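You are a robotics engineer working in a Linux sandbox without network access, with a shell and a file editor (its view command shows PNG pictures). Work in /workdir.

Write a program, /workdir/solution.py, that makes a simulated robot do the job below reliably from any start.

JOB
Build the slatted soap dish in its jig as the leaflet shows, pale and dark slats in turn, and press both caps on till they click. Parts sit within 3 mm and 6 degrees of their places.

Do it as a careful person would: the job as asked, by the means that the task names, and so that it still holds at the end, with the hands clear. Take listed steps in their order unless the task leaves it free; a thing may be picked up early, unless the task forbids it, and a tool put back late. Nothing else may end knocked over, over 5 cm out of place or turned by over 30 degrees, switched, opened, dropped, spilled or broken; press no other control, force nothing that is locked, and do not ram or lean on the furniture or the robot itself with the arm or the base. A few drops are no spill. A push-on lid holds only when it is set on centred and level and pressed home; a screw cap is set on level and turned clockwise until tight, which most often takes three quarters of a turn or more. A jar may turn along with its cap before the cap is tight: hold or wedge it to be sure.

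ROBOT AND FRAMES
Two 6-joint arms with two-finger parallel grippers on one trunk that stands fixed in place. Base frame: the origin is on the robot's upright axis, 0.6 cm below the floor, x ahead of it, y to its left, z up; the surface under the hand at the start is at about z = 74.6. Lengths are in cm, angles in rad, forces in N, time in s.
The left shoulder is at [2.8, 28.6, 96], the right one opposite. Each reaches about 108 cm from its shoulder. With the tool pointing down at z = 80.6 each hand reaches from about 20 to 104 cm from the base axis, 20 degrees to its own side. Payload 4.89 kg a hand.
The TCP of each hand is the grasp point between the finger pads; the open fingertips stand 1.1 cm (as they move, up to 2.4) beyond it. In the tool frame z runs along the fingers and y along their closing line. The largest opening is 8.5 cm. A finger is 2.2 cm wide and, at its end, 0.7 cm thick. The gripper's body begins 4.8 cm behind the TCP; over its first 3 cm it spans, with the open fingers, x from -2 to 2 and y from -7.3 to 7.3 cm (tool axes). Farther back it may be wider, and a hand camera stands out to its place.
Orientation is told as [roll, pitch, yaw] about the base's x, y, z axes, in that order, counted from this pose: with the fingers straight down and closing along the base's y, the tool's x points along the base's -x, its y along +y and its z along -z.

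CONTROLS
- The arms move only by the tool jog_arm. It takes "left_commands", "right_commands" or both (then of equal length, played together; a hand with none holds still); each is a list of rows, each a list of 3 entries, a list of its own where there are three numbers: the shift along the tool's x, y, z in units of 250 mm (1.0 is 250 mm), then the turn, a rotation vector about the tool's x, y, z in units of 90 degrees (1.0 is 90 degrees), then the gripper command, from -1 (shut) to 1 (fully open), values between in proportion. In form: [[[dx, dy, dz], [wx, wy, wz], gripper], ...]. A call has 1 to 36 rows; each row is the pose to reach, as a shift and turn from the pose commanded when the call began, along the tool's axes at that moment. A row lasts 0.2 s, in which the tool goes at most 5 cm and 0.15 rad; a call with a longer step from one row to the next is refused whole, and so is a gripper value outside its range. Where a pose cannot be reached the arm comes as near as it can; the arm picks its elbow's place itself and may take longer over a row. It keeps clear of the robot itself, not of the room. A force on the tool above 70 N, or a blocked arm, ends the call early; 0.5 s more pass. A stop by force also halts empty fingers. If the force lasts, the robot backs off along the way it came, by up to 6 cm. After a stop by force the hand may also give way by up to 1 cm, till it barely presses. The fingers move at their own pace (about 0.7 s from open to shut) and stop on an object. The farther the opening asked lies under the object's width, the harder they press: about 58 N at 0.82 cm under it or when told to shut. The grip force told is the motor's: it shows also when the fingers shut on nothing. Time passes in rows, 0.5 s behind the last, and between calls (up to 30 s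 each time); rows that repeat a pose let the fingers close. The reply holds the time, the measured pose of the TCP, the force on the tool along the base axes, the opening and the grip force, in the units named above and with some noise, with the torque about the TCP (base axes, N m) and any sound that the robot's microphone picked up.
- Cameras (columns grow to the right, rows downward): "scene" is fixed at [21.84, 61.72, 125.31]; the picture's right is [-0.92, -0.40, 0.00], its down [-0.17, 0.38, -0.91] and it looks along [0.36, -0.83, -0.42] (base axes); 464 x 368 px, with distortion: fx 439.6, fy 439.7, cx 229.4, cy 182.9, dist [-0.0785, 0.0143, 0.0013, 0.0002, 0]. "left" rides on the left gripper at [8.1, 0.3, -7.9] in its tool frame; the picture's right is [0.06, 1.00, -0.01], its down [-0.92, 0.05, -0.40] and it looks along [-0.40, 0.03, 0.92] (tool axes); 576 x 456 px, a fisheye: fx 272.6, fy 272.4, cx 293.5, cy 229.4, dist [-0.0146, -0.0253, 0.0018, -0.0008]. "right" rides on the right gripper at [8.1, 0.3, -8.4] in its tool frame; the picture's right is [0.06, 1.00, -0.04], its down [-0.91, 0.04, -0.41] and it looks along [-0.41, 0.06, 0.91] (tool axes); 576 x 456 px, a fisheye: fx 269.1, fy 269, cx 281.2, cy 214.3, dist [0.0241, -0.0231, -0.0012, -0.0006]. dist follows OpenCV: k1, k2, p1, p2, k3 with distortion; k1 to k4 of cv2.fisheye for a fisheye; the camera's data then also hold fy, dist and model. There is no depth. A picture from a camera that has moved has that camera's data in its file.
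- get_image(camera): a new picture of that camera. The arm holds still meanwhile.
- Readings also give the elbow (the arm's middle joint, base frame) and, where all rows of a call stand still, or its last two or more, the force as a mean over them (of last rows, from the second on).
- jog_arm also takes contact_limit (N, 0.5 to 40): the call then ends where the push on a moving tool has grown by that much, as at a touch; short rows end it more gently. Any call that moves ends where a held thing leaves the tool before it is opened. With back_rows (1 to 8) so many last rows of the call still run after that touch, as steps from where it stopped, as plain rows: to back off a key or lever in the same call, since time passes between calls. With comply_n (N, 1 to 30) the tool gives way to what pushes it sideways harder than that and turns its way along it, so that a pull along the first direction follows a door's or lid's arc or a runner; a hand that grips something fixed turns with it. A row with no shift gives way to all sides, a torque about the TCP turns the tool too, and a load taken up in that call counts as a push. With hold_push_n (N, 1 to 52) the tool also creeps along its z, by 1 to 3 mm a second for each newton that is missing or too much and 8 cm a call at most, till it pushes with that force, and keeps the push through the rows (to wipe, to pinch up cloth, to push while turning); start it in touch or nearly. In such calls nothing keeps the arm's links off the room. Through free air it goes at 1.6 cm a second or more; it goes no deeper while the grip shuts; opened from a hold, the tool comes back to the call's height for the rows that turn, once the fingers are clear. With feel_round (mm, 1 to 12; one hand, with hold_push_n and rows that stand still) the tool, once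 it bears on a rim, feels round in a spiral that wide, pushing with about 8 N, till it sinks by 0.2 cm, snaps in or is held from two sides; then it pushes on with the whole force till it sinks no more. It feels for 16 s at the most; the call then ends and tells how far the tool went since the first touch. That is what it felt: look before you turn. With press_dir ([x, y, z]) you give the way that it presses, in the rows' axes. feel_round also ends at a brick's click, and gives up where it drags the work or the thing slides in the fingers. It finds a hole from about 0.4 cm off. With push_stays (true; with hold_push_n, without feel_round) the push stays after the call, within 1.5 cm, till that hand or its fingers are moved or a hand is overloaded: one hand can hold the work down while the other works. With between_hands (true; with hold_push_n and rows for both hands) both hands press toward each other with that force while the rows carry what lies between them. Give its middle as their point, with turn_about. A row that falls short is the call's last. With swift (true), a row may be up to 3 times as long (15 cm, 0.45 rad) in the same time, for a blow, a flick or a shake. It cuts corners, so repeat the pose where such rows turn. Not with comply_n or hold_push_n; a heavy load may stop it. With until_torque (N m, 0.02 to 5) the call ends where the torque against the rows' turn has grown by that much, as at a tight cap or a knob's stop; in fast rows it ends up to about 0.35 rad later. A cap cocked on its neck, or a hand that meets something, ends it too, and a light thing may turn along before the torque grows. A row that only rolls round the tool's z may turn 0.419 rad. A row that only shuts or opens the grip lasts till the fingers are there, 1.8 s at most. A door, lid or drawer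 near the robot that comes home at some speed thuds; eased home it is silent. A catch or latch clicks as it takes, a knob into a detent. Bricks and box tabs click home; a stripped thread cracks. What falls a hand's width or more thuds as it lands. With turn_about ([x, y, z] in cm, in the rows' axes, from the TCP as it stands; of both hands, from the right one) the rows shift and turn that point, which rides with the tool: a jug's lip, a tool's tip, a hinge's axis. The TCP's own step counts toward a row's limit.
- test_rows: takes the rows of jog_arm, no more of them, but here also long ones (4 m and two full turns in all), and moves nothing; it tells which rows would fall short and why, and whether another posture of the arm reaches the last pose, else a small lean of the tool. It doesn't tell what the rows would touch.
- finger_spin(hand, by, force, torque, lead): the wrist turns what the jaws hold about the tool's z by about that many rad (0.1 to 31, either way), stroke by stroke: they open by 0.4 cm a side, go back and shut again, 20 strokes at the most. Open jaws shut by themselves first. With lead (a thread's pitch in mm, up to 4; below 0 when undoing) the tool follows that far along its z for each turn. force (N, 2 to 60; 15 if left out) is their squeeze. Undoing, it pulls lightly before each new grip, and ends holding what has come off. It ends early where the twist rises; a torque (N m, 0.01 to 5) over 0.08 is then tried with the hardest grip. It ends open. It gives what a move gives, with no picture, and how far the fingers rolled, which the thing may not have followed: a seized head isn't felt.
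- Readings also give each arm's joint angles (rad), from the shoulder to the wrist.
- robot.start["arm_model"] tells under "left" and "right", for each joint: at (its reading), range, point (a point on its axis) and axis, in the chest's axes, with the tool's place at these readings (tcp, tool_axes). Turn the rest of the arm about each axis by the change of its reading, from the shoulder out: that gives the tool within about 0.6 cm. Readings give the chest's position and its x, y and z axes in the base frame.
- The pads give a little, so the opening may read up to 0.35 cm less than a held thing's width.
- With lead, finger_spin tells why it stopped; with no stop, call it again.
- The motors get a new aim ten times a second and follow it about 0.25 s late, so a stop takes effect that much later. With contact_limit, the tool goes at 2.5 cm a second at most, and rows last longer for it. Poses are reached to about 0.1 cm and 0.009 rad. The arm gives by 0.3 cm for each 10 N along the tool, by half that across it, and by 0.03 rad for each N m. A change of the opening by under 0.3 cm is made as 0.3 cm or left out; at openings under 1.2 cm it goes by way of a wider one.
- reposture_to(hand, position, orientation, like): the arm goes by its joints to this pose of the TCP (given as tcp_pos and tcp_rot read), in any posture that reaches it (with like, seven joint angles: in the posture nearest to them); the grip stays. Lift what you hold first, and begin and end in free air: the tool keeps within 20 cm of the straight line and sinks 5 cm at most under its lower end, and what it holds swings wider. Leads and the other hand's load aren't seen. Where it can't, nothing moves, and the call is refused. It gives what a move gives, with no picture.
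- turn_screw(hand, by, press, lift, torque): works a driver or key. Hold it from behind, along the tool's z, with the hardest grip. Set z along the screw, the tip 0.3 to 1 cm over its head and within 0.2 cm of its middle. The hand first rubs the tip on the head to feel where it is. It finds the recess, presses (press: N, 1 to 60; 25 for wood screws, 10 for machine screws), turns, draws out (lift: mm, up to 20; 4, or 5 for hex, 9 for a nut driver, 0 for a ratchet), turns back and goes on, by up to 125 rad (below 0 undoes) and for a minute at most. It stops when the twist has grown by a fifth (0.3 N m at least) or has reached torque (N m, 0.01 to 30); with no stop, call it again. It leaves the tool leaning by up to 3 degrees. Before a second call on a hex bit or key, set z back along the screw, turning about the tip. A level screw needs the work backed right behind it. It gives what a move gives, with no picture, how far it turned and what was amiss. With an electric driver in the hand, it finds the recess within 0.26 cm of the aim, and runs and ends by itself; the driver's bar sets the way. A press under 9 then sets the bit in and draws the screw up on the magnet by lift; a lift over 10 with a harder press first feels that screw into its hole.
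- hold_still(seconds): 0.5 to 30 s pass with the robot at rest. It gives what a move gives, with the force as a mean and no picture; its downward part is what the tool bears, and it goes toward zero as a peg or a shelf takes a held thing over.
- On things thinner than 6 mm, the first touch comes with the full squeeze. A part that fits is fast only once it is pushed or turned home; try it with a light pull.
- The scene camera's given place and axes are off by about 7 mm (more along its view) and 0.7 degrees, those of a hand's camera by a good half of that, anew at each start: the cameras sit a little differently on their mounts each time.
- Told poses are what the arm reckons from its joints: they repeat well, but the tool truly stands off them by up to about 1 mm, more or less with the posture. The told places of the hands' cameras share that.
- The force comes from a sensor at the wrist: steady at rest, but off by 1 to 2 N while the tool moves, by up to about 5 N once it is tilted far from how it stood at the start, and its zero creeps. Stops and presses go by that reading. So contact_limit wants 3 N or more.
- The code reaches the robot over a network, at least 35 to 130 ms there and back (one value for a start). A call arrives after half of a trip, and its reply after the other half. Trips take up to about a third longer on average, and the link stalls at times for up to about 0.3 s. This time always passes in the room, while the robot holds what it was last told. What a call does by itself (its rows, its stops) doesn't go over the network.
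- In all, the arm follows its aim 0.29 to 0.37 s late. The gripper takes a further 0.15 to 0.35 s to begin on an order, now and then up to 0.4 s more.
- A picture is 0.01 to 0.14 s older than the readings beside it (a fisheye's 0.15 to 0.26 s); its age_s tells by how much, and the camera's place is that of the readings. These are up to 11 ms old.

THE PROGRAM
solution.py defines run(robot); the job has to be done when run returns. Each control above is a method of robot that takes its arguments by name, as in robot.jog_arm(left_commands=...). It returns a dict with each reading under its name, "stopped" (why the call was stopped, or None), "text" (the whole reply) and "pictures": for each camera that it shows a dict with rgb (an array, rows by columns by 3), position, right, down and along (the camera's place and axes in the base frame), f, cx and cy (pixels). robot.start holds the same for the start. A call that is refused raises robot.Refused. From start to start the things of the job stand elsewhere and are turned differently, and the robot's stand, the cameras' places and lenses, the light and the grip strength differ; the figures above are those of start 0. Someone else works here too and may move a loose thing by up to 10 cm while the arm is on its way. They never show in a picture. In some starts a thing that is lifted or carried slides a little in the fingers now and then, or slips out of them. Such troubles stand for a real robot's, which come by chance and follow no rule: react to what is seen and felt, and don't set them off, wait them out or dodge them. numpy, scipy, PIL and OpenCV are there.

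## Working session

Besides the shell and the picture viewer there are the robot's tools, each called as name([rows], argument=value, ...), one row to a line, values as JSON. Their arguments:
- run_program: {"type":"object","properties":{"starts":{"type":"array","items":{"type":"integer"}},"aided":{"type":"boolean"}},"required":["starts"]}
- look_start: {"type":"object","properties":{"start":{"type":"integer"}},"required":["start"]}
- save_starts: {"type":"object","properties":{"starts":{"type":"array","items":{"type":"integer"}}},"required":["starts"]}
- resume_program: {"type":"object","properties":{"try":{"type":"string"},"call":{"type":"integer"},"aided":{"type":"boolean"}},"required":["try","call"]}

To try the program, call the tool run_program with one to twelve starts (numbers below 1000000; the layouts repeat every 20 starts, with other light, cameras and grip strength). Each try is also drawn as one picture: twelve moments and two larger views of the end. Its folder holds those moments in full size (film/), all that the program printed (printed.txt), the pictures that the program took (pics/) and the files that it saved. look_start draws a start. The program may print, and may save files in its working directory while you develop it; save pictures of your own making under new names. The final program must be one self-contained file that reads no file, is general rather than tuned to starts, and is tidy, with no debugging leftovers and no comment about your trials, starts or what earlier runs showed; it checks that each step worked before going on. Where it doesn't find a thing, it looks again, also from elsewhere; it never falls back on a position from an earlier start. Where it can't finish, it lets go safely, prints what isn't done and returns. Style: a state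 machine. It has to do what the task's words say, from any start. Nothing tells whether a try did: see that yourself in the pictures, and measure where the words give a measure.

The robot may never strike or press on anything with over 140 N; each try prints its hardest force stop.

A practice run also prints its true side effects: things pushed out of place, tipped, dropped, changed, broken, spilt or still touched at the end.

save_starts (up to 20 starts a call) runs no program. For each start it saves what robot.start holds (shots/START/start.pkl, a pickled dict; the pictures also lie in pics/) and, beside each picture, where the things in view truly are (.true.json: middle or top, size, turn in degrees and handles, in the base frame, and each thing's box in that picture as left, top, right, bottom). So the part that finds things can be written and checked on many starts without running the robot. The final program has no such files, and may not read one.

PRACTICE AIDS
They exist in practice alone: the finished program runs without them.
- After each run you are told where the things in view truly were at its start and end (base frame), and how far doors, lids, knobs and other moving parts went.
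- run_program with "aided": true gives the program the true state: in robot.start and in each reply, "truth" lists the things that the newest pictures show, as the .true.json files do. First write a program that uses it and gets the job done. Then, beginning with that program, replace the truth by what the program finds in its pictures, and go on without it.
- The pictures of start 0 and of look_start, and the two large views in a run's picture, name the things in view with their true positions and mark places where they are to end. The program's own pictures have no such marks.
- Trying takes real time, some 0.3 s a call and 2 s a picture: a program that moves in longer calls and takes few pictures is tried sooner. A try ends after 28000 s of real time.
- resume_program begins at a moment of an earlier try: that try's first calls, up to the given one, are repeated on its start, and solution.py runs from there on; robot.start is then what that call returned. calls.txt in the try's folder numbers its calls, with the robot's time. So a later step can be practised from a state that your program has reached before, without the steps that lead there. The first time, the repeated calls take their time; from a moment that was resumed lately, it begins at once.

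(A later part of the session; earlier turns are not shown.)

```bash
cd /workdir; cat src/a_shapes.py src/b_vision.py
```

```text
"""Builds the slatted soap dish in its jig, as a state machine.

The right hand builds.  It finds the jig, calibrates its camera on it and then,
for each step of the leaflet, finds a part, takes it, measures it between the
fingers, threads it on the dowels and looks whether it sits.  A part that lies
awkwardly is first laid on a free spot of the board, by the left hand if the
right one cannot reach it.  Lengths are in cm, angles in rad, forces in N.
"""
import copy
import functools
import itertools
from dataclasses import dataclass, replace
from enum import Enum, auto

import cv2
import numpy as np
from scipy.spatial.transform import Rotation

# ---------------------------------------------------------------- the kit

BEAD, PALE, DARK, CAP = "bead", "pale slat", "dark slat", "cap"
SLATS = (PALE, DARK)

# Nominal sizes.  The kit's own scale is measured on the jig.
SIZE = {BEAD: (1.6, 1.6, 0.9), PALE: (11.0, 2.0, 1.0), DARK: (11.0, 2.0, 1.0),
        CAP: (1.6, 1.6, 1.35)}
BOARD_SIZE = (34.0, 84.0, 0.9)
JIG_SIZE = (6.0, 15.0, 1.25)
BASE_TOP = 1.6          # top of the dowelled slat over the board
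DOWEL_TOP = 10.1
DOWEL_OFFSET = 4.0
DOWEL_RADIUS = 0.3
BORE = 0.34
SLAT_HOLE, BEAD_HOLE = 0.375, 0.44     # with their chamfers
CAP_FLAT, CAP_BEVEL = 0.6, 0.2
LEAFLET_LEAN = 0.6

# The leaflet: each step's part and its dowel (0 for both).
LEAFLET = [(BEAD, 1), (BEAD, -1), (PALE, 0), (BEAD, 1), (BEAD, -1), (DARK, 0)] * 2
LEAFLET += [(CAP, 1), (CAP, -1)]

# ---------------------------------------------------------------- geometry

UP = np.array([0.0, 0.0, 1.0])
WIDE_OPEN = 8.5


def turn(vector):
    return cv2.Rodrigues(np.asarray(vector, float))[0]


def turn_z(angle):
    return turn([0.0, 0.0, angle])


def unit(vector):
    return vector / (np.linalg.norm(vector, axis=-1, keepdims=True) + 1e-12)


def wrap(angle):
    return (angle + np.pi) % (2 * np.pi) - np.pi


def apart(a, b):
    """The distance of two points as seen from above."""
    return float(np.hypot(a[0] - b[0], a[1] - b[1]))


def bearing(vector):
    return float(np.arctan2(vector[1], vector[0]))


@dataclass(eq=False)
class Body:
    """A box, or a cylinder about its z axis; half holds half its sizes."""
    kind: str
    pos: np.ndarray
    rot: np.ndarray
    half: np.ndarray

    @property
    def is_round(self):
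        return self.kind in (BEAD, CAP, "dowel")

    @property
    def tilt(self):
        return float(np.arccos(np.clip(self.rot[2, 2], -1, 1)))

    @property
    def on_side(self):
        return abs(self.rot[2, 2]) < 0.4

    def local(self, points):
        return (points - self.pos) @ self.rot

    def world(self, points):
        return self.pos + np.asarray(points) @ self.rot.T

    def corners(self):
        return self.world(np.array(list(itertools.product((-1, 1), repeat=3))) * self.half)

    def extent(self, direction):
        """How far the body reaches from its middle along a direction."""
        along = np.abs(direction @ self.rot)
        if self.is_round:
            return float(self.half[0] * np.hypot(*along[:2]) + self.half[2] * along[2])
        return float(along @ self.half)

    def distance(self, points):
        """The signed distance of points from the surface."""
        q = np.abs(self.local(points))
        if self.is_round:
            q = np.stack([np.hypot(q[..., 0], q[..., 1]), q[..., 2]], -1) - self.half[1:]
        else:
            q = q - self.half
        return np.linalg.norm(np.maximum(q, 0), axis=-1) + np.minimum(q.max(-1), 0)


def alike(a, b):
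    """Whether two sightings may be of one part that has not moved."""
    parallel = a.is_round or abs(np.sin(bearing(a.rot[:, 0]) - bearing(b.rot[:, 0]))) < 0.12
    return a.kind == b.kind and apart(a.pos, b.pos) < 0.6 and parallel


def fingertip(opening):
    """How far the fingertips stand beyond the TCP."""
    return 2.4 - 1.3 * (opening / WIDE_OPEN) ** 3


def gripper_boxes(opening):
    """Boxes about the hand, each as its least and greatest corner in the tool frame."""
    gap, tip = opening / 2, fingertip(opening)
    finger = [((-1.1, gap, tip - 0.65), (1.1, gap + 0.72, tip)),
              ((-1.1, gap, tip - 3.6), (1.1, gap + 1.3, tip - 0.65)),
              ((-1.4, gap, tip - 5.2), (1.4, gap + 3.4, tip - 3.6)),
              ((-1.7, 0.0, -4.3), (1.7, min(gap + 4.3, 7.3), -2.8)),
              ((-2.0, 0.0, -5.6), (2.0, 5.8 + 0.3 * gap, -4.3)),
              ((-2.0, 0.0, -10.2), (2.0, 6.9, -5.6))]
    mirrored = [((low[0], -high[1], low[2]), (high[0], -low[1], high[2])) for low, high in finger]
    wrist, camera = ((-3.8, -3.8, -24), (3.8, 3.8, -10.2)), ((3.8, -2, -13), (10.3, 2, -7.5))
    return np.array([*itertools.chain(*zip(finger, mirrored)), wrist, camera])


class Jig:
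    """The jig and its board.  The origin lies on the board under the jig's middle,
    with x away from the robot and y along the dowels' line."""

    def __init__(self, pos, yaw, scale, shifts=(0, 0, 0, 0)):
        self.pos, self.yaw, self.scale = np.array(pos, float), yaw, scale
        self.rot = turn_z(yaw)
        self.shifts = np.array(shifts, float)   # the dowels' play: x and y of each

    def local(self, points):
        return (points - self.pos) @ self.rot

    def world(self, points):
        return self.pos + np.asarray(points, float) @ self.rot.T

    def height(self, level):
        return self.pos[2] + level * self.scale

    def block(self, kind, size, foot, y=0.0):
        middle = np.array([0.0, y, foot + size[2] / 2]) * self.scale
        return Body(kind, self.world(middle), self.rot, np.array(size) * self.scale / 2)

    def board(self):
        return self.block("board", BOARD_SIZE, -BOARD_SIZE[2])

    def frame(self):
        return self.block("jig", JIG_SIZE, 0.0)

    def stack(self, level):
        return self.block("stack", (SIZE[DARK][1], SIZE[DARK][0], level), 0.0)

    def dowel(self, side, foot=0.0):
        size = (2 * DOWEL_RADIUS, 2 * DOWEL_RADIUS, DOWEL_TOP - foot)
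        body = self.block("dowel", size, foot, side * DOWEL_OFFSET)
        body.pos = body.pos + self.rot[:, :2] @ (self.shifts[:2] if side > 0 else self.shifts[2:])
        return body

    def column(self, side, level):
        """A block about the beads on a dowel, and about what may sit on the top slat."""
        width, _, height = SIZE[CAP]
        return self.block("column", (width, width, level + height), 0.0, side * DOWEL_OFFSET)

    def tower(self, level):
        return [self.stack(level), self.dowel(1), self.dowel(-1), self.column(1, level), self.column(-1, level)]

    def leaflet(self):
        """A slab that holds the leaflet wherever it leans behind the board."""
        rot = self.rot @ turn([0.0, LEAFLET_LEAN, 0.0])
        foot = self.world([BOARD_SIZE[0] * self.scale / 2 + 1.8, 0.0, -BOARD_SIZE[2]])
        return Body("leaflet", foot + rot @ [5.0, 0.0, 17.0], rot, np.array([5.0, 33.0, 17.0]))

    def ground(self, pos):
        """The height of the jig, the board or the table under a point."""
        for body in (self.frame(), self.board()):
            if np.all(np.abs(body.local(pos)[:2]) < body.half[:2] + 0.1):
                return body.pos[2] + body.half[2]
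        return self.height(-BOARD_SIZE[2])

    def part(self, kind, pos, rot):
        return Body(kind, np.array(pos, float), rot, np.array(SIZE[kind]) * self.scale / 2)

    def laid(self, kind, pos, yaw):
        """A part that lies flat on the ground under a point."""
        z = self.ground(pos) + SIZE[kind][2] * self.scale / 2
        return self.part(kind, [pos[0], pos[1], z], turn_z(yaw))
# ---------------------------------------------------------------- pictures

ANY = np.zeros(3)                       # edge cues: the colour that ends at an edge
WOOD = np.array([1.0, 0.0, -1.0])
BRIGHT_WOOD = np.array([1.0, 0.0, -0.4])
CONTRAST = np.array([[0.33, 0.34, 0.33], [1.0, -1.0, 0.0], [0.5, 0.5, -1.0]])


class View:
    """A hand camera's picture, in neutral colours, with its fisheye geometry."""

    def __init__(self, picture, tcp, tool, opening):
        rgb = np.asarray(picture["rgb"], np.float32)
        rows, columns = rgb.shape[:2]
        middle = np.log(rgb[:rows * 5 // 9:3, columns // 5:-columns // 5:3] + 4).reshape(-1, 3)
        self.rgb = rgb / np.exp(np.median(middle - middle[:, 1:2], axis=0))
        self.grey = float(np.exp(np.median(middle[:, 1])))
        self.eye = np.array(picture["position"], float)
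        u, _, v = np.linalg.svd(np.column_stack([picture[k] for k in ("right", "down", "along")]))
        self.axes = u @ v
        self.focal = np.array([picture["f"], picture.get("fy", picture["f"])])
        self.centre = np.array([picture["cx"], picture["cy"]])
        self.lens = np.append(np.asarray(picture["dist"], float)[::-1], 1.0)
        self.tcp, self.tool = tcp, tool
        self.hidden = np.zeros((rows, columns), np.uint8)
        for box in gripper_boxes(opening)[:4]:
            corners = np.array(list(itertools.product(*(box + [[-0.7], [0.7]]).T)))
            pixels = self.project(tcp + corners @ tool.T).astype(np.int32)
            cv2.fillConvexPoly(self.hidden, cv2.convexHull(pixels), 1)
        self.hidden[int(self.project(tcp + tool @ [2.0, 0.0, fingertip(opening) - 3.6])[1]):] = 1

    def corrected(self, mount):
        """This view from a camera that is shifted and turned in its own axes."""
        view = copy.copy(self)
        view.eye = self.eye + self.axes @ mount[:3]
        view.axes = self.axes @ turn(mount[3:])
        return view

    def balanced(self, jig):
        """This view with the bare board as its neutral grey."""
        steps = itertools.product(np.arange(-14, 15, 1.5), np.arange(-37, 38, 1.5), [0.0])
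        pixels = self.project(jig.world(list(steps)))
        pixels = pixels[self.shows(pixels)]
        view = copy.copy(self)
        if len(pixels) > 20:
            board = np.median(self.sample(pixels), axis=0) + 4
            view.rgb, view.grey = self.rgb * (board[1] / board), float(board[1])
        return view

    def without(self, bodies, margin=0.25):
        """This view with the pixels left out that some bodies cover."""
        view = copy.copy(self)
        view.hidden = self.hidden.copy()
        for body in bodies:
            pixels = self.project(replace(body, half=body.half + margin).corners())
            cv2.fillConvexPoly(view.hidden, cv2.convexHull(pixels.astype(np.int32)), 1)
        return view

    def project(self, points):
        q = (points - self.eye) @ self.axes
        radius = np.hypot(q[..., 0], q[..., 1]) + 1e-9
        angle = np.minimum(np.arctan2(radius, q[..., 2]), 1.3)
        bent = angle * np.polyval(self.lens, angle ** 2)
        return self.centre + self.focal * q[..., :2] * (bent / radius)[..., None]

    def shows(self, pixels, by_fingers=False):
        """Which pixels lie in the picture and, unless by_fingers, clear of the gripper."""
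        inner = np.clip(pixels, 3, np.array(self.hidden.shape[::-1]) - 4)
        in_circle = np.linalg.norm((pixels - self.centre) / self.focal, axis=-1) < 0.97
        hidden = self.hidden[inner[..., 1].astype(int), inner[..., 0].astype(int)] > by_fingers
        return in_circle & np.all(inner == pixels, axis=-1) & ~hidden

    def sample(self, pixels):
        grid = np.asarray(pixels, np.float32).reshape(len(pixels), -1, 2)
        colours = cv2.remap(self.rgb, grid, None, cv2.INTER_LINEAR, borderMode=cv2.BORDER_REPLICATE)
        return colours.reshape(pixels.shape[:-1] + (3,))

    def colours(self, points):
        return self.sample(self.project(points))

    def onto(self, points, z):
        """Where the lines of sight through points meet a height."""
        rays = points - self.eye
        return self.eye + rays * ((z - self.eye[2]) / np.minimum(rays[..., 2:], -0.5))


def greenness(rgb):
    return np.log((rgb[..., 1] + 6) / (np.maximum(rgb[..., 0], rgb[..., 2]) + 6))


def woodiness(rgb):
    red, green, blue = np.moveaxis(np.log(rgb + 6), -1, 0)
    return np.minimum(red - blue, 2.2 * (red - green))


# ---------------------------------------------------------------- fitting shapes to edges
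# An outline is a list of edges, each (points, tangents, which are visible, cue).


def rim(radius, middle, count=24):
    angles = np.arange(count) * 2 * np.pi / count
    spokes = np.column_stack([np.cos(angles), np.sin(angles), np.zeros(count)])
    return middle + radius * spokes, spokes[:, [1, 0, 2]] * [-1, 1, 0], spokes


def line(start, end, count):
    start, end = np.array(start, float), np.array(end, float)
    shares = (np.arange(count)[:, None] + 1) / (count + 1)
    return start + shares * (end - start), np.tile(unit(end - start), (count, 1))


def rectangle(half, count, cue):
    """The edges of a box's upper face, with count points on each longer side."""
    corners = np.array([[1, -1, 1], [1, 1, 1], [-1, 1, 1], [-1, -1, 1], [1, -1, 1]]) * half
    counts = np.round(count * half[[1, 0, 1, 0]] / half[:2].max()).astype(int)
    return [(*line(corners[k], corners[k + 1], counts[k]), True, cue) for k in range(4)]


def flanks(radius, low, high, eye, count, cue):
    """The two lines along which a cylinder's side turns away from the eye."""
    away = np.hypot(eye[0], eye[1])
    edges = []
    for side in (1, -1):
        angle = bearing(eye) + side * np.arccos(min(radius / away, 1.0))
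        foot = radius * np.array([np.cos(angle), np.sin(angle), 0.0])
        ends = [foot + low * UP, foot + high * UP][::side]
        edges.append((*line(*ends, count), away > 0.25 * abs(eye[2]), cue))
    return edges


def round_outline(part, eye):
    radius, height = part.half[0], part.half[2]
    scale = 2 * radius / SIZE[part.kind][0]
    edges = flanks(radius, -height, height, eye, 2, ANY)
    for end in (1, -1):
        face_seen = end * eye[2] > height
        bevelled = part.kind == CAP and end > 0
        level = height - CAP_BEVEL * scale if bevelled else end * height
        points, tangents, spokes = rim(radius, level * UP)
        facing = spokes @ eye - radius
        if bevelled:
            seen = facing + 0.5 * max(eye[2], 0) > 0
        else:
            seen = face_seen | (facing > 0)
        edges.append((points, tangents, seen, ANY))
        inner = (CAP_FLAT if bevelled else BEAD_HOLE) * scale
        edges.append((*rim(inner, end * height * UP)[:2], end * unit(eye)[2] > 0.3, ANY))
    return edges


def slat_outline(part):
    if part.on_side:        # the narrow face is uppermost
        onto_edge = turn([-np.pi / 2 * np.sign(part.rot[2, 1]), 0, 0]).T
        return [(points @ onto_edge, tangents @ onto_edge, seen, cue)
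                for points, tangents, seen, cue in rectangle(part.half[[0, 2, 1]], 33, ANY)]
    scale = 2 * part.half[0] / SIZE[part.kind][0]
    holes = [rim(SLAT_HOLE * scale, np.array([side * DOWEL_OFFSET * scale, 0, part.half[2]]), 14)
             for side in (1, -1)]
    return rectangle(part.half, 33, ANY) + [(*hole[:2], True, ANY) for hole in holes]


def dowel_outline(dowel, eye):
    radius, top = dowel.half[0], dowel.half[2]
< truncated lines 372-497 >
...view], lambda x, _: trace([part_at(x)], view, True), spread,
                               (6, 4, 3, 2, 1.5))
        x[4] *= abs(x[4]) > (0.1 if expected.is_round else 0.025)
        return part_at(x), support

    part, support = max(map(fitted, (0.0, 0.3, 0.6, 0.9, -0.3)), key=lambda fit: fit[1])
    if support < 0.42:
        return None
    if part.is_round:
        # Its distance hardly shows; where it seems nearer to the camera's side, it has slid down.
        ray = (part.pos - view.eye) @ view.tool
        shift = (part.pos - expected.pos) @ view.tool
        part.pos = part.pos + view.tool @ ray * max(-shift[2] / ray[2], (0.08 - shift[0]) / ray[0])
    return part


def shows_part(view, place):
    """Whether a view shows a part in its place on the stack."""
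    if place.kind != BEAD:
        return fit_part([view], place, (0.1, 0.1, 0.05), 0.02)[1] > 0.3
    facing = bearing(place.local(view.eye))
    side = [turn_z(facing + angle) @ [0.9 * place.half[0], 0.0, z]
            for angle in np.linspace(-0.8, 0.8, 7) for z in (0.1, 0.25, 0.4)]
    return np.median(greenness(view.colours(place.world(side)))) > 0.08


# ---------------------------------------------------------------- spotting things

SEARCH_RADIUS = 22


class Plan:
    """A view as seen from straight above, on a level plane."""

    def __init__(self, view, middle, radius, pitch):
        self.view, self.pitch = view, pitch
        steps = np.arange(-radius, radius, pitch)
        self.points = middle + np.stack(np.broadcast_arrays(steps[:, None], steps, 0.0), -1)
        pixels = view.project(self.points)
        self.rgb = view.sample(pixels)
        self.seen = view.shows(pixels).astype(np.uint8)

    def hide(self, body, margin):
        origin, corners = self.points[0, 0], replace(body, half=body.half + margin).corners()
        cells = (self.view.onto(corners, origin[2]) - origin)[:, 1::-1] / self.pitch
        cv2.fillConvexPoly(self.seen, cv2.convexHull(np.round(cells).astype(np.int32)), 0)

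    def patch(self, radius, yaw=0.0):
        """How far the cells of a kernel lie along and across a direction."""
        steps = np.arange(-round(radius / self.pitch), round(radius / self.pitch) + 1) * self.pitch
        x, y = steps[:, None], steps
        return np.abs(x * np.cos(yaw) + y * np.sin(yaw)), np.abs(y * np.cos(yaw) - x * np.sin(yaw))

    def peak(self, score):
        """The best score, and the middle of the cells about it that come near it."""
        cell = np.unravel_index(score.argmax(), score.shape)
        window = tuple(slice(max(k - 6, 0), k + 7) for k in cell)
        weight = np.maximum(score[window] - 0.85 * score[cell], 0) + 1e-9
        return float(score[cell]), np.average(self.points[window], (0, 1), np.dstack([weight] * 3))

    def near(self, pos, radius):
        return np.linalg.norm(self.points - pos, axis=-1) < radius


def mean_over(image, kernel, minus=None):
    weights = kernel / kernel.sum() - (0 if minus is None else minus / minus.sum())
    return cv2.filter2D(image.astype(np.float32), -1, weights.astype(np.float32),
                        borderType=cv2.BORDER_CONSTANT)


def ramp(values, low, high):
    return np.clip((values - low) / (high - low), 0, 1)


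def spot_jig(view, z):
    """The jig, seen as a wooden slab with a dark inlay and its top at a height, or None."""
    plan = Plan(view, np.array([view.eye[0] + 15, view.eye[1], z]), 45, 0.25)
    wood = ramp(woodiness(plan.rgb), 0.2, 0.32) * plan.seen
    light = plan.rgb[..., 1] / view.grey
    best, found = 0.55, None
    for yaw in np.radians(np.arange(-90, 90, 3)):
        x, y = plan.patch(10, yaw)
        edge = np.maximum(x - JIG_SIZE[0] / 2, y - JIG_SIZE[1] / 2) + 0.15
        score = mean_over(wood, edge < 0, (edge > 0) & (edge < 1))
        score -= 0.1 * (mean_over(light, (edge < -0.3) & (edge > -1.5), edge < -2.1) < 0.12)
        if score.max() > best:
            best, pos = plan.peak(score)
            found = Jig(pos - JIG_SIZE[2] * UP, yaw, 0.97)
    return found


def spot_beads(plan):
    distance = np.hypot(*plan.patch(1))
    score = mean_over(ramp(greenness(plan.rgb), 0.1, 0.22) * plan.seen, distance < 0.85)
    while score.max() > 0.33:
        pos = plan.peak(score)[1]
        score[plan.near(pos, 1.45)] = 0
        yield BEAD, pos, 0.0


def spot_caps(plan):
    """Round white spots that are brighter than all that lies about them."""
    white = np.log(cv2.GaussianBlur(plan.rgb.min(-1), (0, 0), 0.17 / plan.pitch) + 4)
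    distance = np.hypot(*plan.patch(1.8))
    around = cv2.dilate(white, (np.abs(distance - 1.55) < 0.6 * plan.pitch).astype(np.uint8))
    score = (white - around) * plan.seen * (white > np.log(1.35 * plan.view.grey))
    score *= plan.rgb[..., 0] < 1.25 * plan.rgb[..., 2]
    while score.max() > 0.06:
        pos = plan.peak(score)[1]
        score[plan.near(pos, 1.5)] = 0
        yield CAP, pos, 0.0


def wood_tone(view, body):
    """A figure that is higher for pale wood, which is both lighter and yellower than dark wood."""
    steps = np.linspace(-0.8, 0.8, 7)
    points = body.world(np.array(list(itertools.product(steps, repeat=3))) * body.half)
    colours = view.colours(points[np.argsort(points[:, 2])[-49:]])
    woody = woodiness(colours) >= min(0.17, np.median(woodiness(colours)))
    red, green, blue = np.log(np.percentile(colours[woody], 65, axis=0) + 6)
    return green - np.log(view.grey) + 2 * (green - blue) / max(red - blue, 0.1)


def spot_bars(plan, scale):
    """Slats as bars of wood; whether they are pale or dark is told later."""
    wood = np.where(plan.seen, ramp(woodiness(plan.rgb), 0.17, 0.28), 0.25)
    half_length = SIZE[PALE][0] * scale / 2
    yaws, scores = np.radians(np.arange(-90, 90, 4)), []
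    for yaw in yaws:
        x, y = plan.patch(7, yaw)
        bar = (x < half_length) & (y < 0.8)
        border = (x < half_length + 0.8) & (y < 1.9) & ((x > half_length + 0.1) | (y > 1.3))
        scores.append(0.4 * mean_over(wood, bar) + 0.6 * mean_over(wood, bar, border))
    scores = np.array(scores)
    for _ in range(30):
        k = scores.max((1, 2)).argmax()
        score, pos = plan.peak(scores[k])
        if score < 0.5:
            return
        scores[:, plan.near(pos, 1.5)] = 0
        x, y = np.moveaxis(np.abs((plan.points - pos) @ turn_z(yaws[k]))[..., :2], -1, 0)
        bar = (x < half_length) & (y < 0.7)
        if np.mean(wood[bar] > 0.5) > 0.5:
            yield PALE, pos, yaws[k]
            taken = (x < half_length + 0.8) & (y < 1.4)
            wood[taken] = scores[:, taken] = 0


def spot_hole_pairs(plan, scale):
    """Slats by their two holes, for where they lie on other wood."""
    light = np.log(cv2.GaussianBlur(plan.rgb[..., 0], (0, 0), 0.15 / plan.pitch) + 6)
    ring = np.abs(np.hypot(*plan.patch(0.8)) - 0.65) < 0.6 * plan.pitch
    wood = (woodiness(plan.rgb) > 0.17) * plan.seen
    score = (cv2.erode(light, ring.astype(np.uint8)) - light) * (mean_over(wood, ring) > 0.75)
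    holes = []
    while score.max() > 0.2:
        holes.append(plan.peak(score)[1])
        score[plan.near(holes[-1], 1.5)] = 0
    pairs = [(apart(holes[i], holes[k]) / (2 * DOWEL_OFFSET * scale), i, k)
             for i, k in itertools.combinations(range(len(holes)), 2)]
    unused = set(range(len(holes)))
    for spacing, i, k in sorted(pairs, key=lambda pair: abs(pair[0] - 1)):
        between = plan.view.colours(line(holes[i], holes[k], 9)[0])
        if 0.95 < spacing < 1.12 and {i, k} <= unused and np.all(woodiness(between) > 0.17):
            unused -= {i, k}
            yield PALE, (holes[i] + holes[k]) / 2, bearing(holes[k] - holes[i])


def in_sight(view, part, middle):
    """Whether a part lies wholly in the piece of a view that is searched about a point."""
    near = np.abs(part.corners() - middle)[:, :2].max() < SEARCH_RADIUS - 1
    return near and view.shows(view.project(part.corners())).all()


def spot_parts(view, jig, level, middle):
    """Yields the loose parts about a point, taken to lie flat."""
    plan = Plan(view, np.array([*middle[:2], jig.pos[2] + 0.7]), SEARCH_RADIUS, 0.15)
    plan.seen[jig.local(plan.points)[..., 0] > jig.board().half[0] + 2] = 0     # the leaflet's pictures
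    stack, *uprights = jig.tower(level)
    for body in uprights:
        plan.hide(body, 0.15)
    found = [*spot_beads(plan), *spot_caps(plan)]
    plan.hide(stack, 0.1)
    for kind, pos, yaw in list(spot_hole_pairs(plan, jig.scale)):
        found.append((kind, pos, yaw))
        plan.hide(jig.part(kind, pos, turn_z(yaw)), 0.0)
    plan.hide(jig.frame(), 0.2)
    found += spot_bars(plan, jig.scale)
    for kind, pos, yaw in found:
        seen_at = SIZE[kind][2] * (0.9 if kind == CAP else 0.6)
        part = jig.laid(kind, view.onto(pos, jig.ground(pos) + seen_at), yaw)
        if in_sight(view, part, middle):
            yield part


# ---------------------------------------------------------------- measuring a loose part


def top_point(views, part, heights):
    """The point on the last view's line of sight to a part at which two views agree best."""
    steps = [np.linspace(-half - 0.6, half + 0.6, 25) for half in part.half[:2]]
    patch = np.array(list(itertools.product(*steps, [0.0]))) @ part.rot.T

    def tint(rgb):
        if part.kind == CAP:
            return ramp(rgb.min(-1) / rgb.min(-1).max(), 0.6, 0.9)
        return ramp(greenness(rgb), 0.05, 0.22) if part.kind == BEAD else ramp(woodiness(rgb), 0.1, 0.25)

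    def mismatch(point):
        first, second = (tint(view.colours(point + patch)) for view in views)
        return -np.minimum(first, second).sum() / (np.maximum(first, second).sum() + 1)

    return min((views[-1].onto(part.pos, z) for z in heights), key=mismatch)


def render(plan, part):
    """Which cells of a plan a bead or cap covers, and how brightly they are lit from above."""
    def solid(points):
        x, y, z = np.moveaxis(part.local(points), -1, 0)
        radius = np.hypot(x, y)
        outside = np.maximum(radius - part.half[0], np.abs(z) - part.half[2])
        if part.kind == BEAD:
            return np.maximum(outside, BORE - radius)
        bevel = (radius + z + CAP_BEVEL - part.half[1:].sum()) * 0.7
        return np.max([outside, bevel, np.minimum(BORE - radius, 0.2 - z)], axis=0)

    rays = unit(plan.points - plan.view.eye)
    points = plan.points - 1.6 * rays
    for _ in range(20):
        points = points + np.minimum(solid(points), 0.5)[..., None] * rays
    gap = solid(points)
    covered = ramp(-gap, -0.04, 0.0)
    light = np.sqrt(np.clip((solid(points + 0.03 * UP) - gap) / 0.03, 0, 1))
    light *= (solid(points + 0.5 * UP) > 0) & (solid(points + 0.9 * UP) > 0)
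    return cv2.GaussianBlur(np.float32(np.dstack([covered, covered * light])), (0, 0), 1.0)


def match(plan, part):
    """How much of a plan's detail a bead or cap explains, and the shift at which it does so best."""
    def detail(image):
        return np.float32(image - cv2.GaussianBlur(image, (0, 0), 0.2 / plan.pitch))

    slack = round(0.7 / plan.pitch)
    layers = detail(render(plan, part))[slack:-slack, slack:-slack]
    terms = np.linalg.qr(layers.reshape(-1, 2))[0].reshape(layers.shape)
    shares = [cv2.matchTemplate(colour, term, cv2.TM_CCORR)
              for colour in cv2.split(detail(plan.rgb / plan.view.grey)) for term in cv2.split(terms)]
    finer = cv2.resize(np.dstack(shares), None, fx=5, fy=5, interpolation=cv2.INTER_LANCZOS4)
    explained = np.sum(finer ** 2, axis=-1)
    cell = np.unravel_index(explained.argmax(), explained.shape)
    return explained[cell], np.append((np.array(cell) - 2) / 5 - slack, 0) * plan.pitch


def crossing(views, points):
    """Where the views' lines of sight, each through its point, come closest."""
    rays = [unit(point - view.eye) for view, point in zip(views, points)]
    across = [np.eye(3) - np.outer(ray, ray) + 1e-4 * np.eye(3) for ray in rays]
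    return np.linalg.solve(sum(across), sum(map(np.dot, across, points)))


def measure_round(views, spotted, top, jig):
    """Tries a bead or cap upright, on its side and upside down."""
    plans = [Plan(view, top, 2.0, 0.07) for view in views]

    def tried(heading, tilt):
        guess = replace(spotted, rot=turn_z(heading) @ turn([0.0, tilt, 0.0]))
        guess.pos = top + (0.2 - guess.extent(UP)) * UP
        merits, shifts = zip(*(match(plan, guess) for plan in plans))
        guess.pos = crossing(views, guess.pos + shifts)
        return sum(merits) * (1.0 if tilt else 1.05), heading, guess

    def best(poses):
        return max(itertools.starmap(tried, poses), key=lambda trial: trial[0])

    ends = (0.0, np.pi) if spotted.kind == CAP else (0.0,)
    rough = best((heading, np.pi / 2) for heading in np.radians(np.arange(0, 180 * len(ends), 20)))[1]
    on_side = [(rough + end + fine, np.pi / 2) for end in ends for fine in (-0.12, 0.0, 0.12)]
    guess = best(on_side + [(0.0, end) for end in ends])[2]
    resting = jig.ground(guess.pos) + guess.extent(UP)
    grounded = guess.pos[2] < resting + 0.35
    if grounded:
        guess.pos = np.mean([view.onto(guess.pos, resting) for view in views], axis=0)
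    part, support = fit_part(views, guess, (0.08, 0.08, 0.03 if grounded else 0.1), 0.001)
    return replace(part, rot=guess.rot) if support > 0.3 else None


def measure_slat(views, spotted, top, jig):
    """Tries a slat flat, leaning and on its edge."""
    def trials():
        yield spotted, (0.4, 0.4, 0.4), 0.15
        for lean in (0, 0), (0, 0.15), (0, -0.15), (0.3, 0), (-0.3, 0), (0.7, 0), (-0.7, 0):
            rot = spotted.rot @ turn([*lean, 0])
            yield replace(spotted, pos=top - spotted.half[2] * rot[:, 2], rot=rot), (0.4, 0.4, 0.4), 0.15
        for along, across in itertools.product((0, 1.2, -1.2), (0, 0.7, -0.7)):
            pos = top + spotted.rot @ [along, across, 0]
            pos[2] = jig.ground(pos) + spotted.half[1]
            on_edge = replace(spotted, pos=pos, rot=spotted.rot @ turn([np.pi / 2, 0, 0]))
            yield on_edge, (0.4, 0.4, 0.03), (0.003, 0.15, 0.003)

    best, best_support = None, 0.5
    for trial in trials():
        part, support = fit_part(views, *trial)
        sunk = max(jig.ground(corner) - corner[2] for corner in replace(part, half=part.half - 0.3).corners())
        if support > best_support and sunk < 0.2:
            best, best_support = part, support + 0.03
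        if best_support > 0.88 + 0.1 * part.on_side:
            break
    if best and best.tilt < 0.08:
        best.rot = turn_z(bearing(best.rot[:, 0])) @ turn([0, -np.arcsin(best.rot[2, 0]), 0])
    return best


def measure_part(views, spotted, jig, level):
    """The pose of a spotted part from two views, or None if they do not bear it out."""
    highest = level if apart(spotted.pos, jig.pos) < 10 else 1.0
    top = top_point(views, spotted, jig.height(np.arange(-0.4, highest + 2, 0.15)))
    return (measure_round if spotted.is_round else measure_slat)(views, spotted, top, jig)
```

```bash
cd /workdir; sed -n 160,295p src/b_vision.py; cat src/c_motion.py
```

```text
def dowel_outline(dowel, eye):
    radius, top = dowel.half[0], dowel.half[2]
    end = rim(0.95 * radius, (top - 0.1) * UP)
    return flanks(radius, -top, top - 0.15, eye, int(7 * top), WOOD) + [(*end[:2], True, BRIGHT_WOOD)]


def outline(body, eye):
    if body.kind == "jig":
        return rectangle(body.half, 30, BRIGHT_WOOD)
    if body.kind == "dowel":
        return dowel_outline(body, eye)
    return round_outline(body, eye) if body.is_round else slat_outline(body)


def trace(bodies, view, by_fingers=False):
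    """The bodies' outlines in a view: pixels, outward normals, visibility and cues."""
    points, ahead, seen, cues = [], [], [], []
    for body in bodies:
        for edge, tangents, visible, cue in outline(body, body.local(view.eye)):
            points.append(body.world(edge))
            ahead.append(body.world(edge + 0.02 * tangents))
            seen.append(np.broadcast_to(visible, len(edge)))
            cues.append(np.broadcast_to(cue, edge.shape))
    pixels = view.project(np.vstack(points))
    normals = unit(view.project(np.vstack(ahead)) - pixels)[:, ::-1] * [-1, 1]
    return pixels, normals, np.concatenate(seen) & view.shows(pixels, by_fingers), np.vstack(cues)


def find_edges(view, pixels, normals, cues, reach):
    """For each pixel, the offset along its normal to the likeliest edge, and its clarity."""
    offsets = np.arange(-reach - 1.5, reach + 1.6, 0.5)
    across = pixels[:, None] + offsets[:, None] * normals[:, None]
    along = (normals[:, ::-1] * [1, -1])[:, None]
    profile = sum(view.sample(across + k * along) for k in (-1, 0, 1)) / 3
    fall = (profile[:, :-4] + profile[:, 1:-3] - profile[:, 3:-1] - profile[:, 4:]) / view.grey
    strength = np.where(cues.any(1)[:, None], np.einsum("nkc,nc->nk", fall, cues),
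                        np.linalg.norm(fall @ CONTRAST.T, axis=-1))
    before, here, after = strength[:, :-2], strength[:, 1:-1], strength[:, 2:]
    offsets = offsets[3:-3]
    merit = here * (here >= before) * (here > after) / (1 + (offsets / reach) ** 2)
    best = np.arange(len(pixels)), merit.argmax(1)
    bend = np.minimum(before[best] + after[best] - 2 * here[best], -1e-6)
    between = np.clip(0.25 * (before[best] - after[best]) / bend, -0.25, 0.25)
    return offsets[best[1]] + between, np.clip((merit[best] - 0.05) / 0.15, 0, 1)


def fit_edges(views, model, spread, reaches):
    """Finds the deviations x, each within about its spread, at which model(x, view) lies on
    the views' edges.  Returns them and the share of the outline that lies on an edge."""
    spread = np.array(spread, float)
    x, support = np.zeros(len(spread)), 0.0
    for reach in reaches:
        slopes, misses, weights = [], [], []
        for view in views:
            pixels, normals, seen, cues = model(x, view)
            moved = [model(x + step, view)[0] - pixels for step in 1e-3 * np.diag(spread)]
            slopes.append(np.einsum("knc,nc->nk", np.array(moved), normals)[seen] / 1e-3)
            miss, clarity = find_edges(view, pixels, normals, cues, reach)
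            misses.append(miss[seen])
            weights.append(clarity[seen])
        slope, miss, clarity = np.vstack(slopes), np.concatenate(misses), np.concatenate(weights)
        if len(miss) < 10:
            return x, 0.0
        left, noise = miss, 0.2 + 0.15 * reach
        for softness in (4, 2, 1, 1):
            weight = clarity / (noise ** 2 + (left / softness) ** 2) / 2
            step = np.linalg.solve(slope.T * weight @ slope + np.eye(len(x)),
                                   slope.T * weight @ miss - x / spread)
            left = miss - slope @ step
        x = x + step * spread
        support = float(np.mean(clarity / (1 + (left / 0.8) ** 4)))
    return x, support


def fit_jig(views, jig, known=False):
    """Fits the jig and the camera's true seat on its mount to views that are not corrected."""
    def jig_at(x):
        return Jig(jig.pos + x[6:9], jig.yaw + x[9], jig.scale + x[10], jig.shifts + x[11:])

    def model(x, view):
        trial = jig_at(x)
        bodies = [trial.frame(), trial.dowel(1, 6.0), trial.dowel(-1, 6.0)]
        return trace(bodies, view.corrected(x[:6]))

    freedom = np.array([1.5, 1.5, 1.5, 0.1, 0.05] + [0.05] * 4) * (0.01 if known else 1.0)
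    x, support = fit_edges(views, model, [0.4] * 3 + [0.007] * 3 + list(freedom),
                           (14, 10, 6, 3, 2, 1.5, 1.5))
    return jig_at(x), x[:6], support


def track_jig(view, jig, level):
    """The jig with its dowels where a view shows them now, or None.  The board slides easily."""
    def slid(x):
        return Jig(jig.pos + [*x[:2], 0.0], jig.yaw + x[2], jig.scale)

    def leant(x):
        return Jig(jig.pos, jig.yaw, jig.scale, x)

    def dowels(x, _):
        return trace([leant(x).dowel(side, np.clip(level + 0.2, 7.5, 9.4)) for side in (1, -1)], view)

    x, frame_support = fit_edges([view.without([jig.stack(level)])], lambda x, v: trace([slid(x).frame()], v),
                                 (0.5, 0.5, 0.03), (10, 6, 3, 2, 1.5))
    jig = slid(x)
    x, dowel_support = fit_edges([view], dowels, [0.08] * 4, (4, 3, 2, 1.5))
    return leant(x) if frame_support > 0.5 and dowel_support > 0.3 else None


def fit_part(views, guess, shift, swing):
    """The pose near a guess at which a part best fits the views, and its support."""
    def part_at(x):
        return replace(guess, pos=guess.pos + x[:3], rot=guess.rot @ turn([*x[3:], 0.0][:3]))

    spread = [*shift, *np.broadcast_to(swing, 2 if guess.is_round else 3)]
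    reaches = (3, 2, 1.5, 1.5) if guess.is_round else (7, 5, 3, 2, 1.5)
    x, support = fit_edges(views, lambda x, view: trace([part_at(x)], view), spread, reaches)
    return part_at(x), support


def measure_held(view, expected):
    """Where the part in the fingers is, or None if it is not seen to lie square in them."""
    def fitted(down):
        def part_at(x):
            return replace(expected, pos=expected.pos + view.tool @ (x[:3] + down * UP),
                           rot=turn(view.tool @ x[3:]) @ expected.rot)

        spread = [0.3, 0.08, 0.005 if expected.is_round else 0.2, 0.01, 0.05, 0.015]
        x, support = fit_edges([view], lambda x, _: trace([part_at(x)], view, True), spread,
                               (6, 4, 3, 2, 1.5))
        x[4] *= abs(x[4]) > (0.1 if expected.is_round else 0.025)
        return part_at(x), support

    part, support = max(map(fitted, (0.0, 0.3, 0.6, 0.9, -0.3)), key=lambda fit: fit[1])
    if support < 0.42:


# ---------------------------------------------------------------- the hands

DOWN = np.diag([-1.0, 1.0, -1.0])       # the tool's axes with the fingers straight down
CAMERA = np.array([8.1, 0.0, -8.0])     # about where a hand's camera sits
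ARM_GIVE = 0.03                         # cm for each N along the tool
PARKED = {"left": (40.0, 47.0, 105.0), "right": (42.0, -49.0, 105.0)}


class Setback(Exception):
    """A step did not go as planned."""


@dataclass(frozen=True, eq=False)
class Pose:
    """A pose of the tool: fingers down, leant about x and y, then turned by yaw."""
    pos: np.ndarray
    yaw: float = 0.0
    lean: tuple = (0.0, 0.0)

    @classmethod
    def of(cls, pos, rot, near_yaw):
        up = (rot @ DOWN)[2]
        lean = unit(np.cross(up, UP)) * np.arccos(np.clip(up[2], -1, 1))
        yaw = bearing((rot @ DOWN @ turn(-lean))[:, 0])
        return cls(pos, near_yaw + wrap(yaw - near_yaw), tuple(lean[:2]))

    def rot(self):
        return turn_z(self.yaw) @ turn([*self.lean, 0.0]) @ DOWN

    @property
    def eye(self):
        return self.pos + self.rot @ CAMERA

    def shifted(self, by):
        return replace(self, pos=self.pos + by)

    def at(self, z):
        return self.shifted((z - self.pos[2]) * UP)

    def carried(self, held):
        """Where a body is that is given in the tool's frame."""
        return replace(held, pos=self.pos + self.rot @ held.pos, rot=self.rot @ held.rot)

    def holding(self, body):
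        """A body in the tool's frame."""
        return replace(body, pos=(body.pos - self.pos) @ self.rot, rot=self.rot.T @ body.rot)

    def path_to(self, goal, step):
        start, end = (np.array([*pose.pos, pose.yaw, *pose.lean]) for pose in (self, goal))
        change = end - start
        swing = abs(change[3]) + np.linalg.norm(change[4:])
        count = int(max(np.linalg.norm(change[:3]) / step, swing / 0.14)) + 1
        return [Pose(q[:3], q[3], tuple(q[4:])) for q in np.linspace(start, end, count + 1)[1:]]


class Hand:
    """An arm with its gripper and camera.  aim is the commanded pose, pose the measured one."""

    def __init__(self, robot, name):
        self.robot, self.name = robot, name
        self.mount = None
        self.clicked = False
        self.grip = WIDE_OPEN
        self.aim = Pose(np.zeros(3))
        self.read(robot.start)
        self.aim = self.pose

        model = robot.start["arm_model"][name]
        point, axis = np.array(model["point"]), np.array(model["axis"])
        self.shoulder = point[0] + robot.start["chest position"]
        self.offset = (point[6] - point[0]) @ axis[1]
        self.span = np.linalg.norm(np.cross(np.diff(point[2:5], axis=0), axis[1]), axis=1).sum()
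        self.wrist_link = abs((point[6] - point[5]) @ axis[5])
        self.tool_length = abs((model["tcp"] - point[5]) @ axis[6])

    def reaches(self, pose):
        fingers = pose.rot[:, 2]
        wrist = pose.pos - self.tool_length * fingers - self.shoulder
        out = np.hypot(wrist[0], wrist[1])
        if out < 30:
            return False
        pan = bearing(wrist) - np.arcsin(self.offset / out)
        sideways = turn_z(pan)[:, 1]
        link = unit(np.cross(fingers, sideways))
        stretch = np.linalg.norm(wrist - self.offset * sideways - self.wrist_link * link) / self.span
        twist = bearing(-link @ pose.rot)
        return stretch < 0.988 and abs(twist) < 2.95 and abs(pose.yaw - pan) < 3.0

    def read(self, reply):
        rot = Rotation.from_euler("xyz", reply[f"{self.name}_tcp_rot"]).as_matrix() @ DOWN
        self.pose = Pose.of(np.array(reply[f"{self.name}_tcp_pos"], float), rot, self.aim.yaw)
        self.opening = reply[f"{self.name}_opening"]
        self.push = reply[f"{self.name}_wrist_force"][2]
        self.clicked |= any(sound in str(reply.get("heard")) for sound in ("snap", "click"))

    def jog(self, poses, **options):
        """Plays poses as the rows of one call.  Returns why it was stopped, or None."""
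        axes = self.aim.rot
        rows = [[((pose.pos - self.aim.pos) @ axes / 25).tolist(),
                 (Rotation.from_matrix(axes.T @ pose.rot).as_rotvec() * 2 / np.pi).tolist(),
                 float(2 * self.grip / WIDE_OPEN - 1)] for pose in poses]
        reply = self.robot.jog_arm(**{f"{self.name}_commands": rows}, **options)
        self.read(reply)
        self.aim = poses[-1]
        if np.abs(self.pose.rot - self.aim.rot).max() > 0.025:
            self.aim = self.pose
        elif reply["stopped"] or "hold_push_n" in options:
            self.aim = replace(self.aim, pos=self.pose.pos)
        return reply["stopped"]

    def move(self, *poses, step=4.5):
        """Goes through poses in free air and comes to rest at the last."""
        for _ in range(3):
            rows = []
            for start, goal in zip((self.aim, *poses), poses):
                rows += [*start.path_to(goal, step), goal]
            rows.append(poses[-1])
            for first in range(0, len(rows), 20):
                stopped = self.jog(rows[first:first + 20])
                if stopped:
                    raise Setback(stopped)
            if np.linalg.norm(self.pose.pos - poses[-1].pos) < 0.5 and self.aim is poses[-1]:
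                return
            self.aim, poses = self.pose, poses[-1:]
        raise Setback(f"the {self.name} hand does not get to its pose")

    def align(self, pose):
        """A short move that also takes up what the tool stands off its aim."""
        self.aim = replace(self.aim, pos=self.pose.pos)
        self.move(pose, step=1.5)

    def lower(self, z, step, limit=4):
        """Goes straight down to a height, or till a touch.  Returns whether it felt one."""
        before, rows = self.push, self.aim.path_to(self.aim.at(z), step)
        return bool(self.jog(rows + rows[-1:] * 2, contact_limit=limit)) or self.push - before > 1.3

    def set_fingers(self, opening):
        self.grip = opening
        self.jog([self.aim] * 3)

    def picture(self):
        picture = self.robot.get_image(camera=self.name)["pictures"][self.name]
        return View(picture, self.pose.pos, self.pose.rot, self.opening)
```

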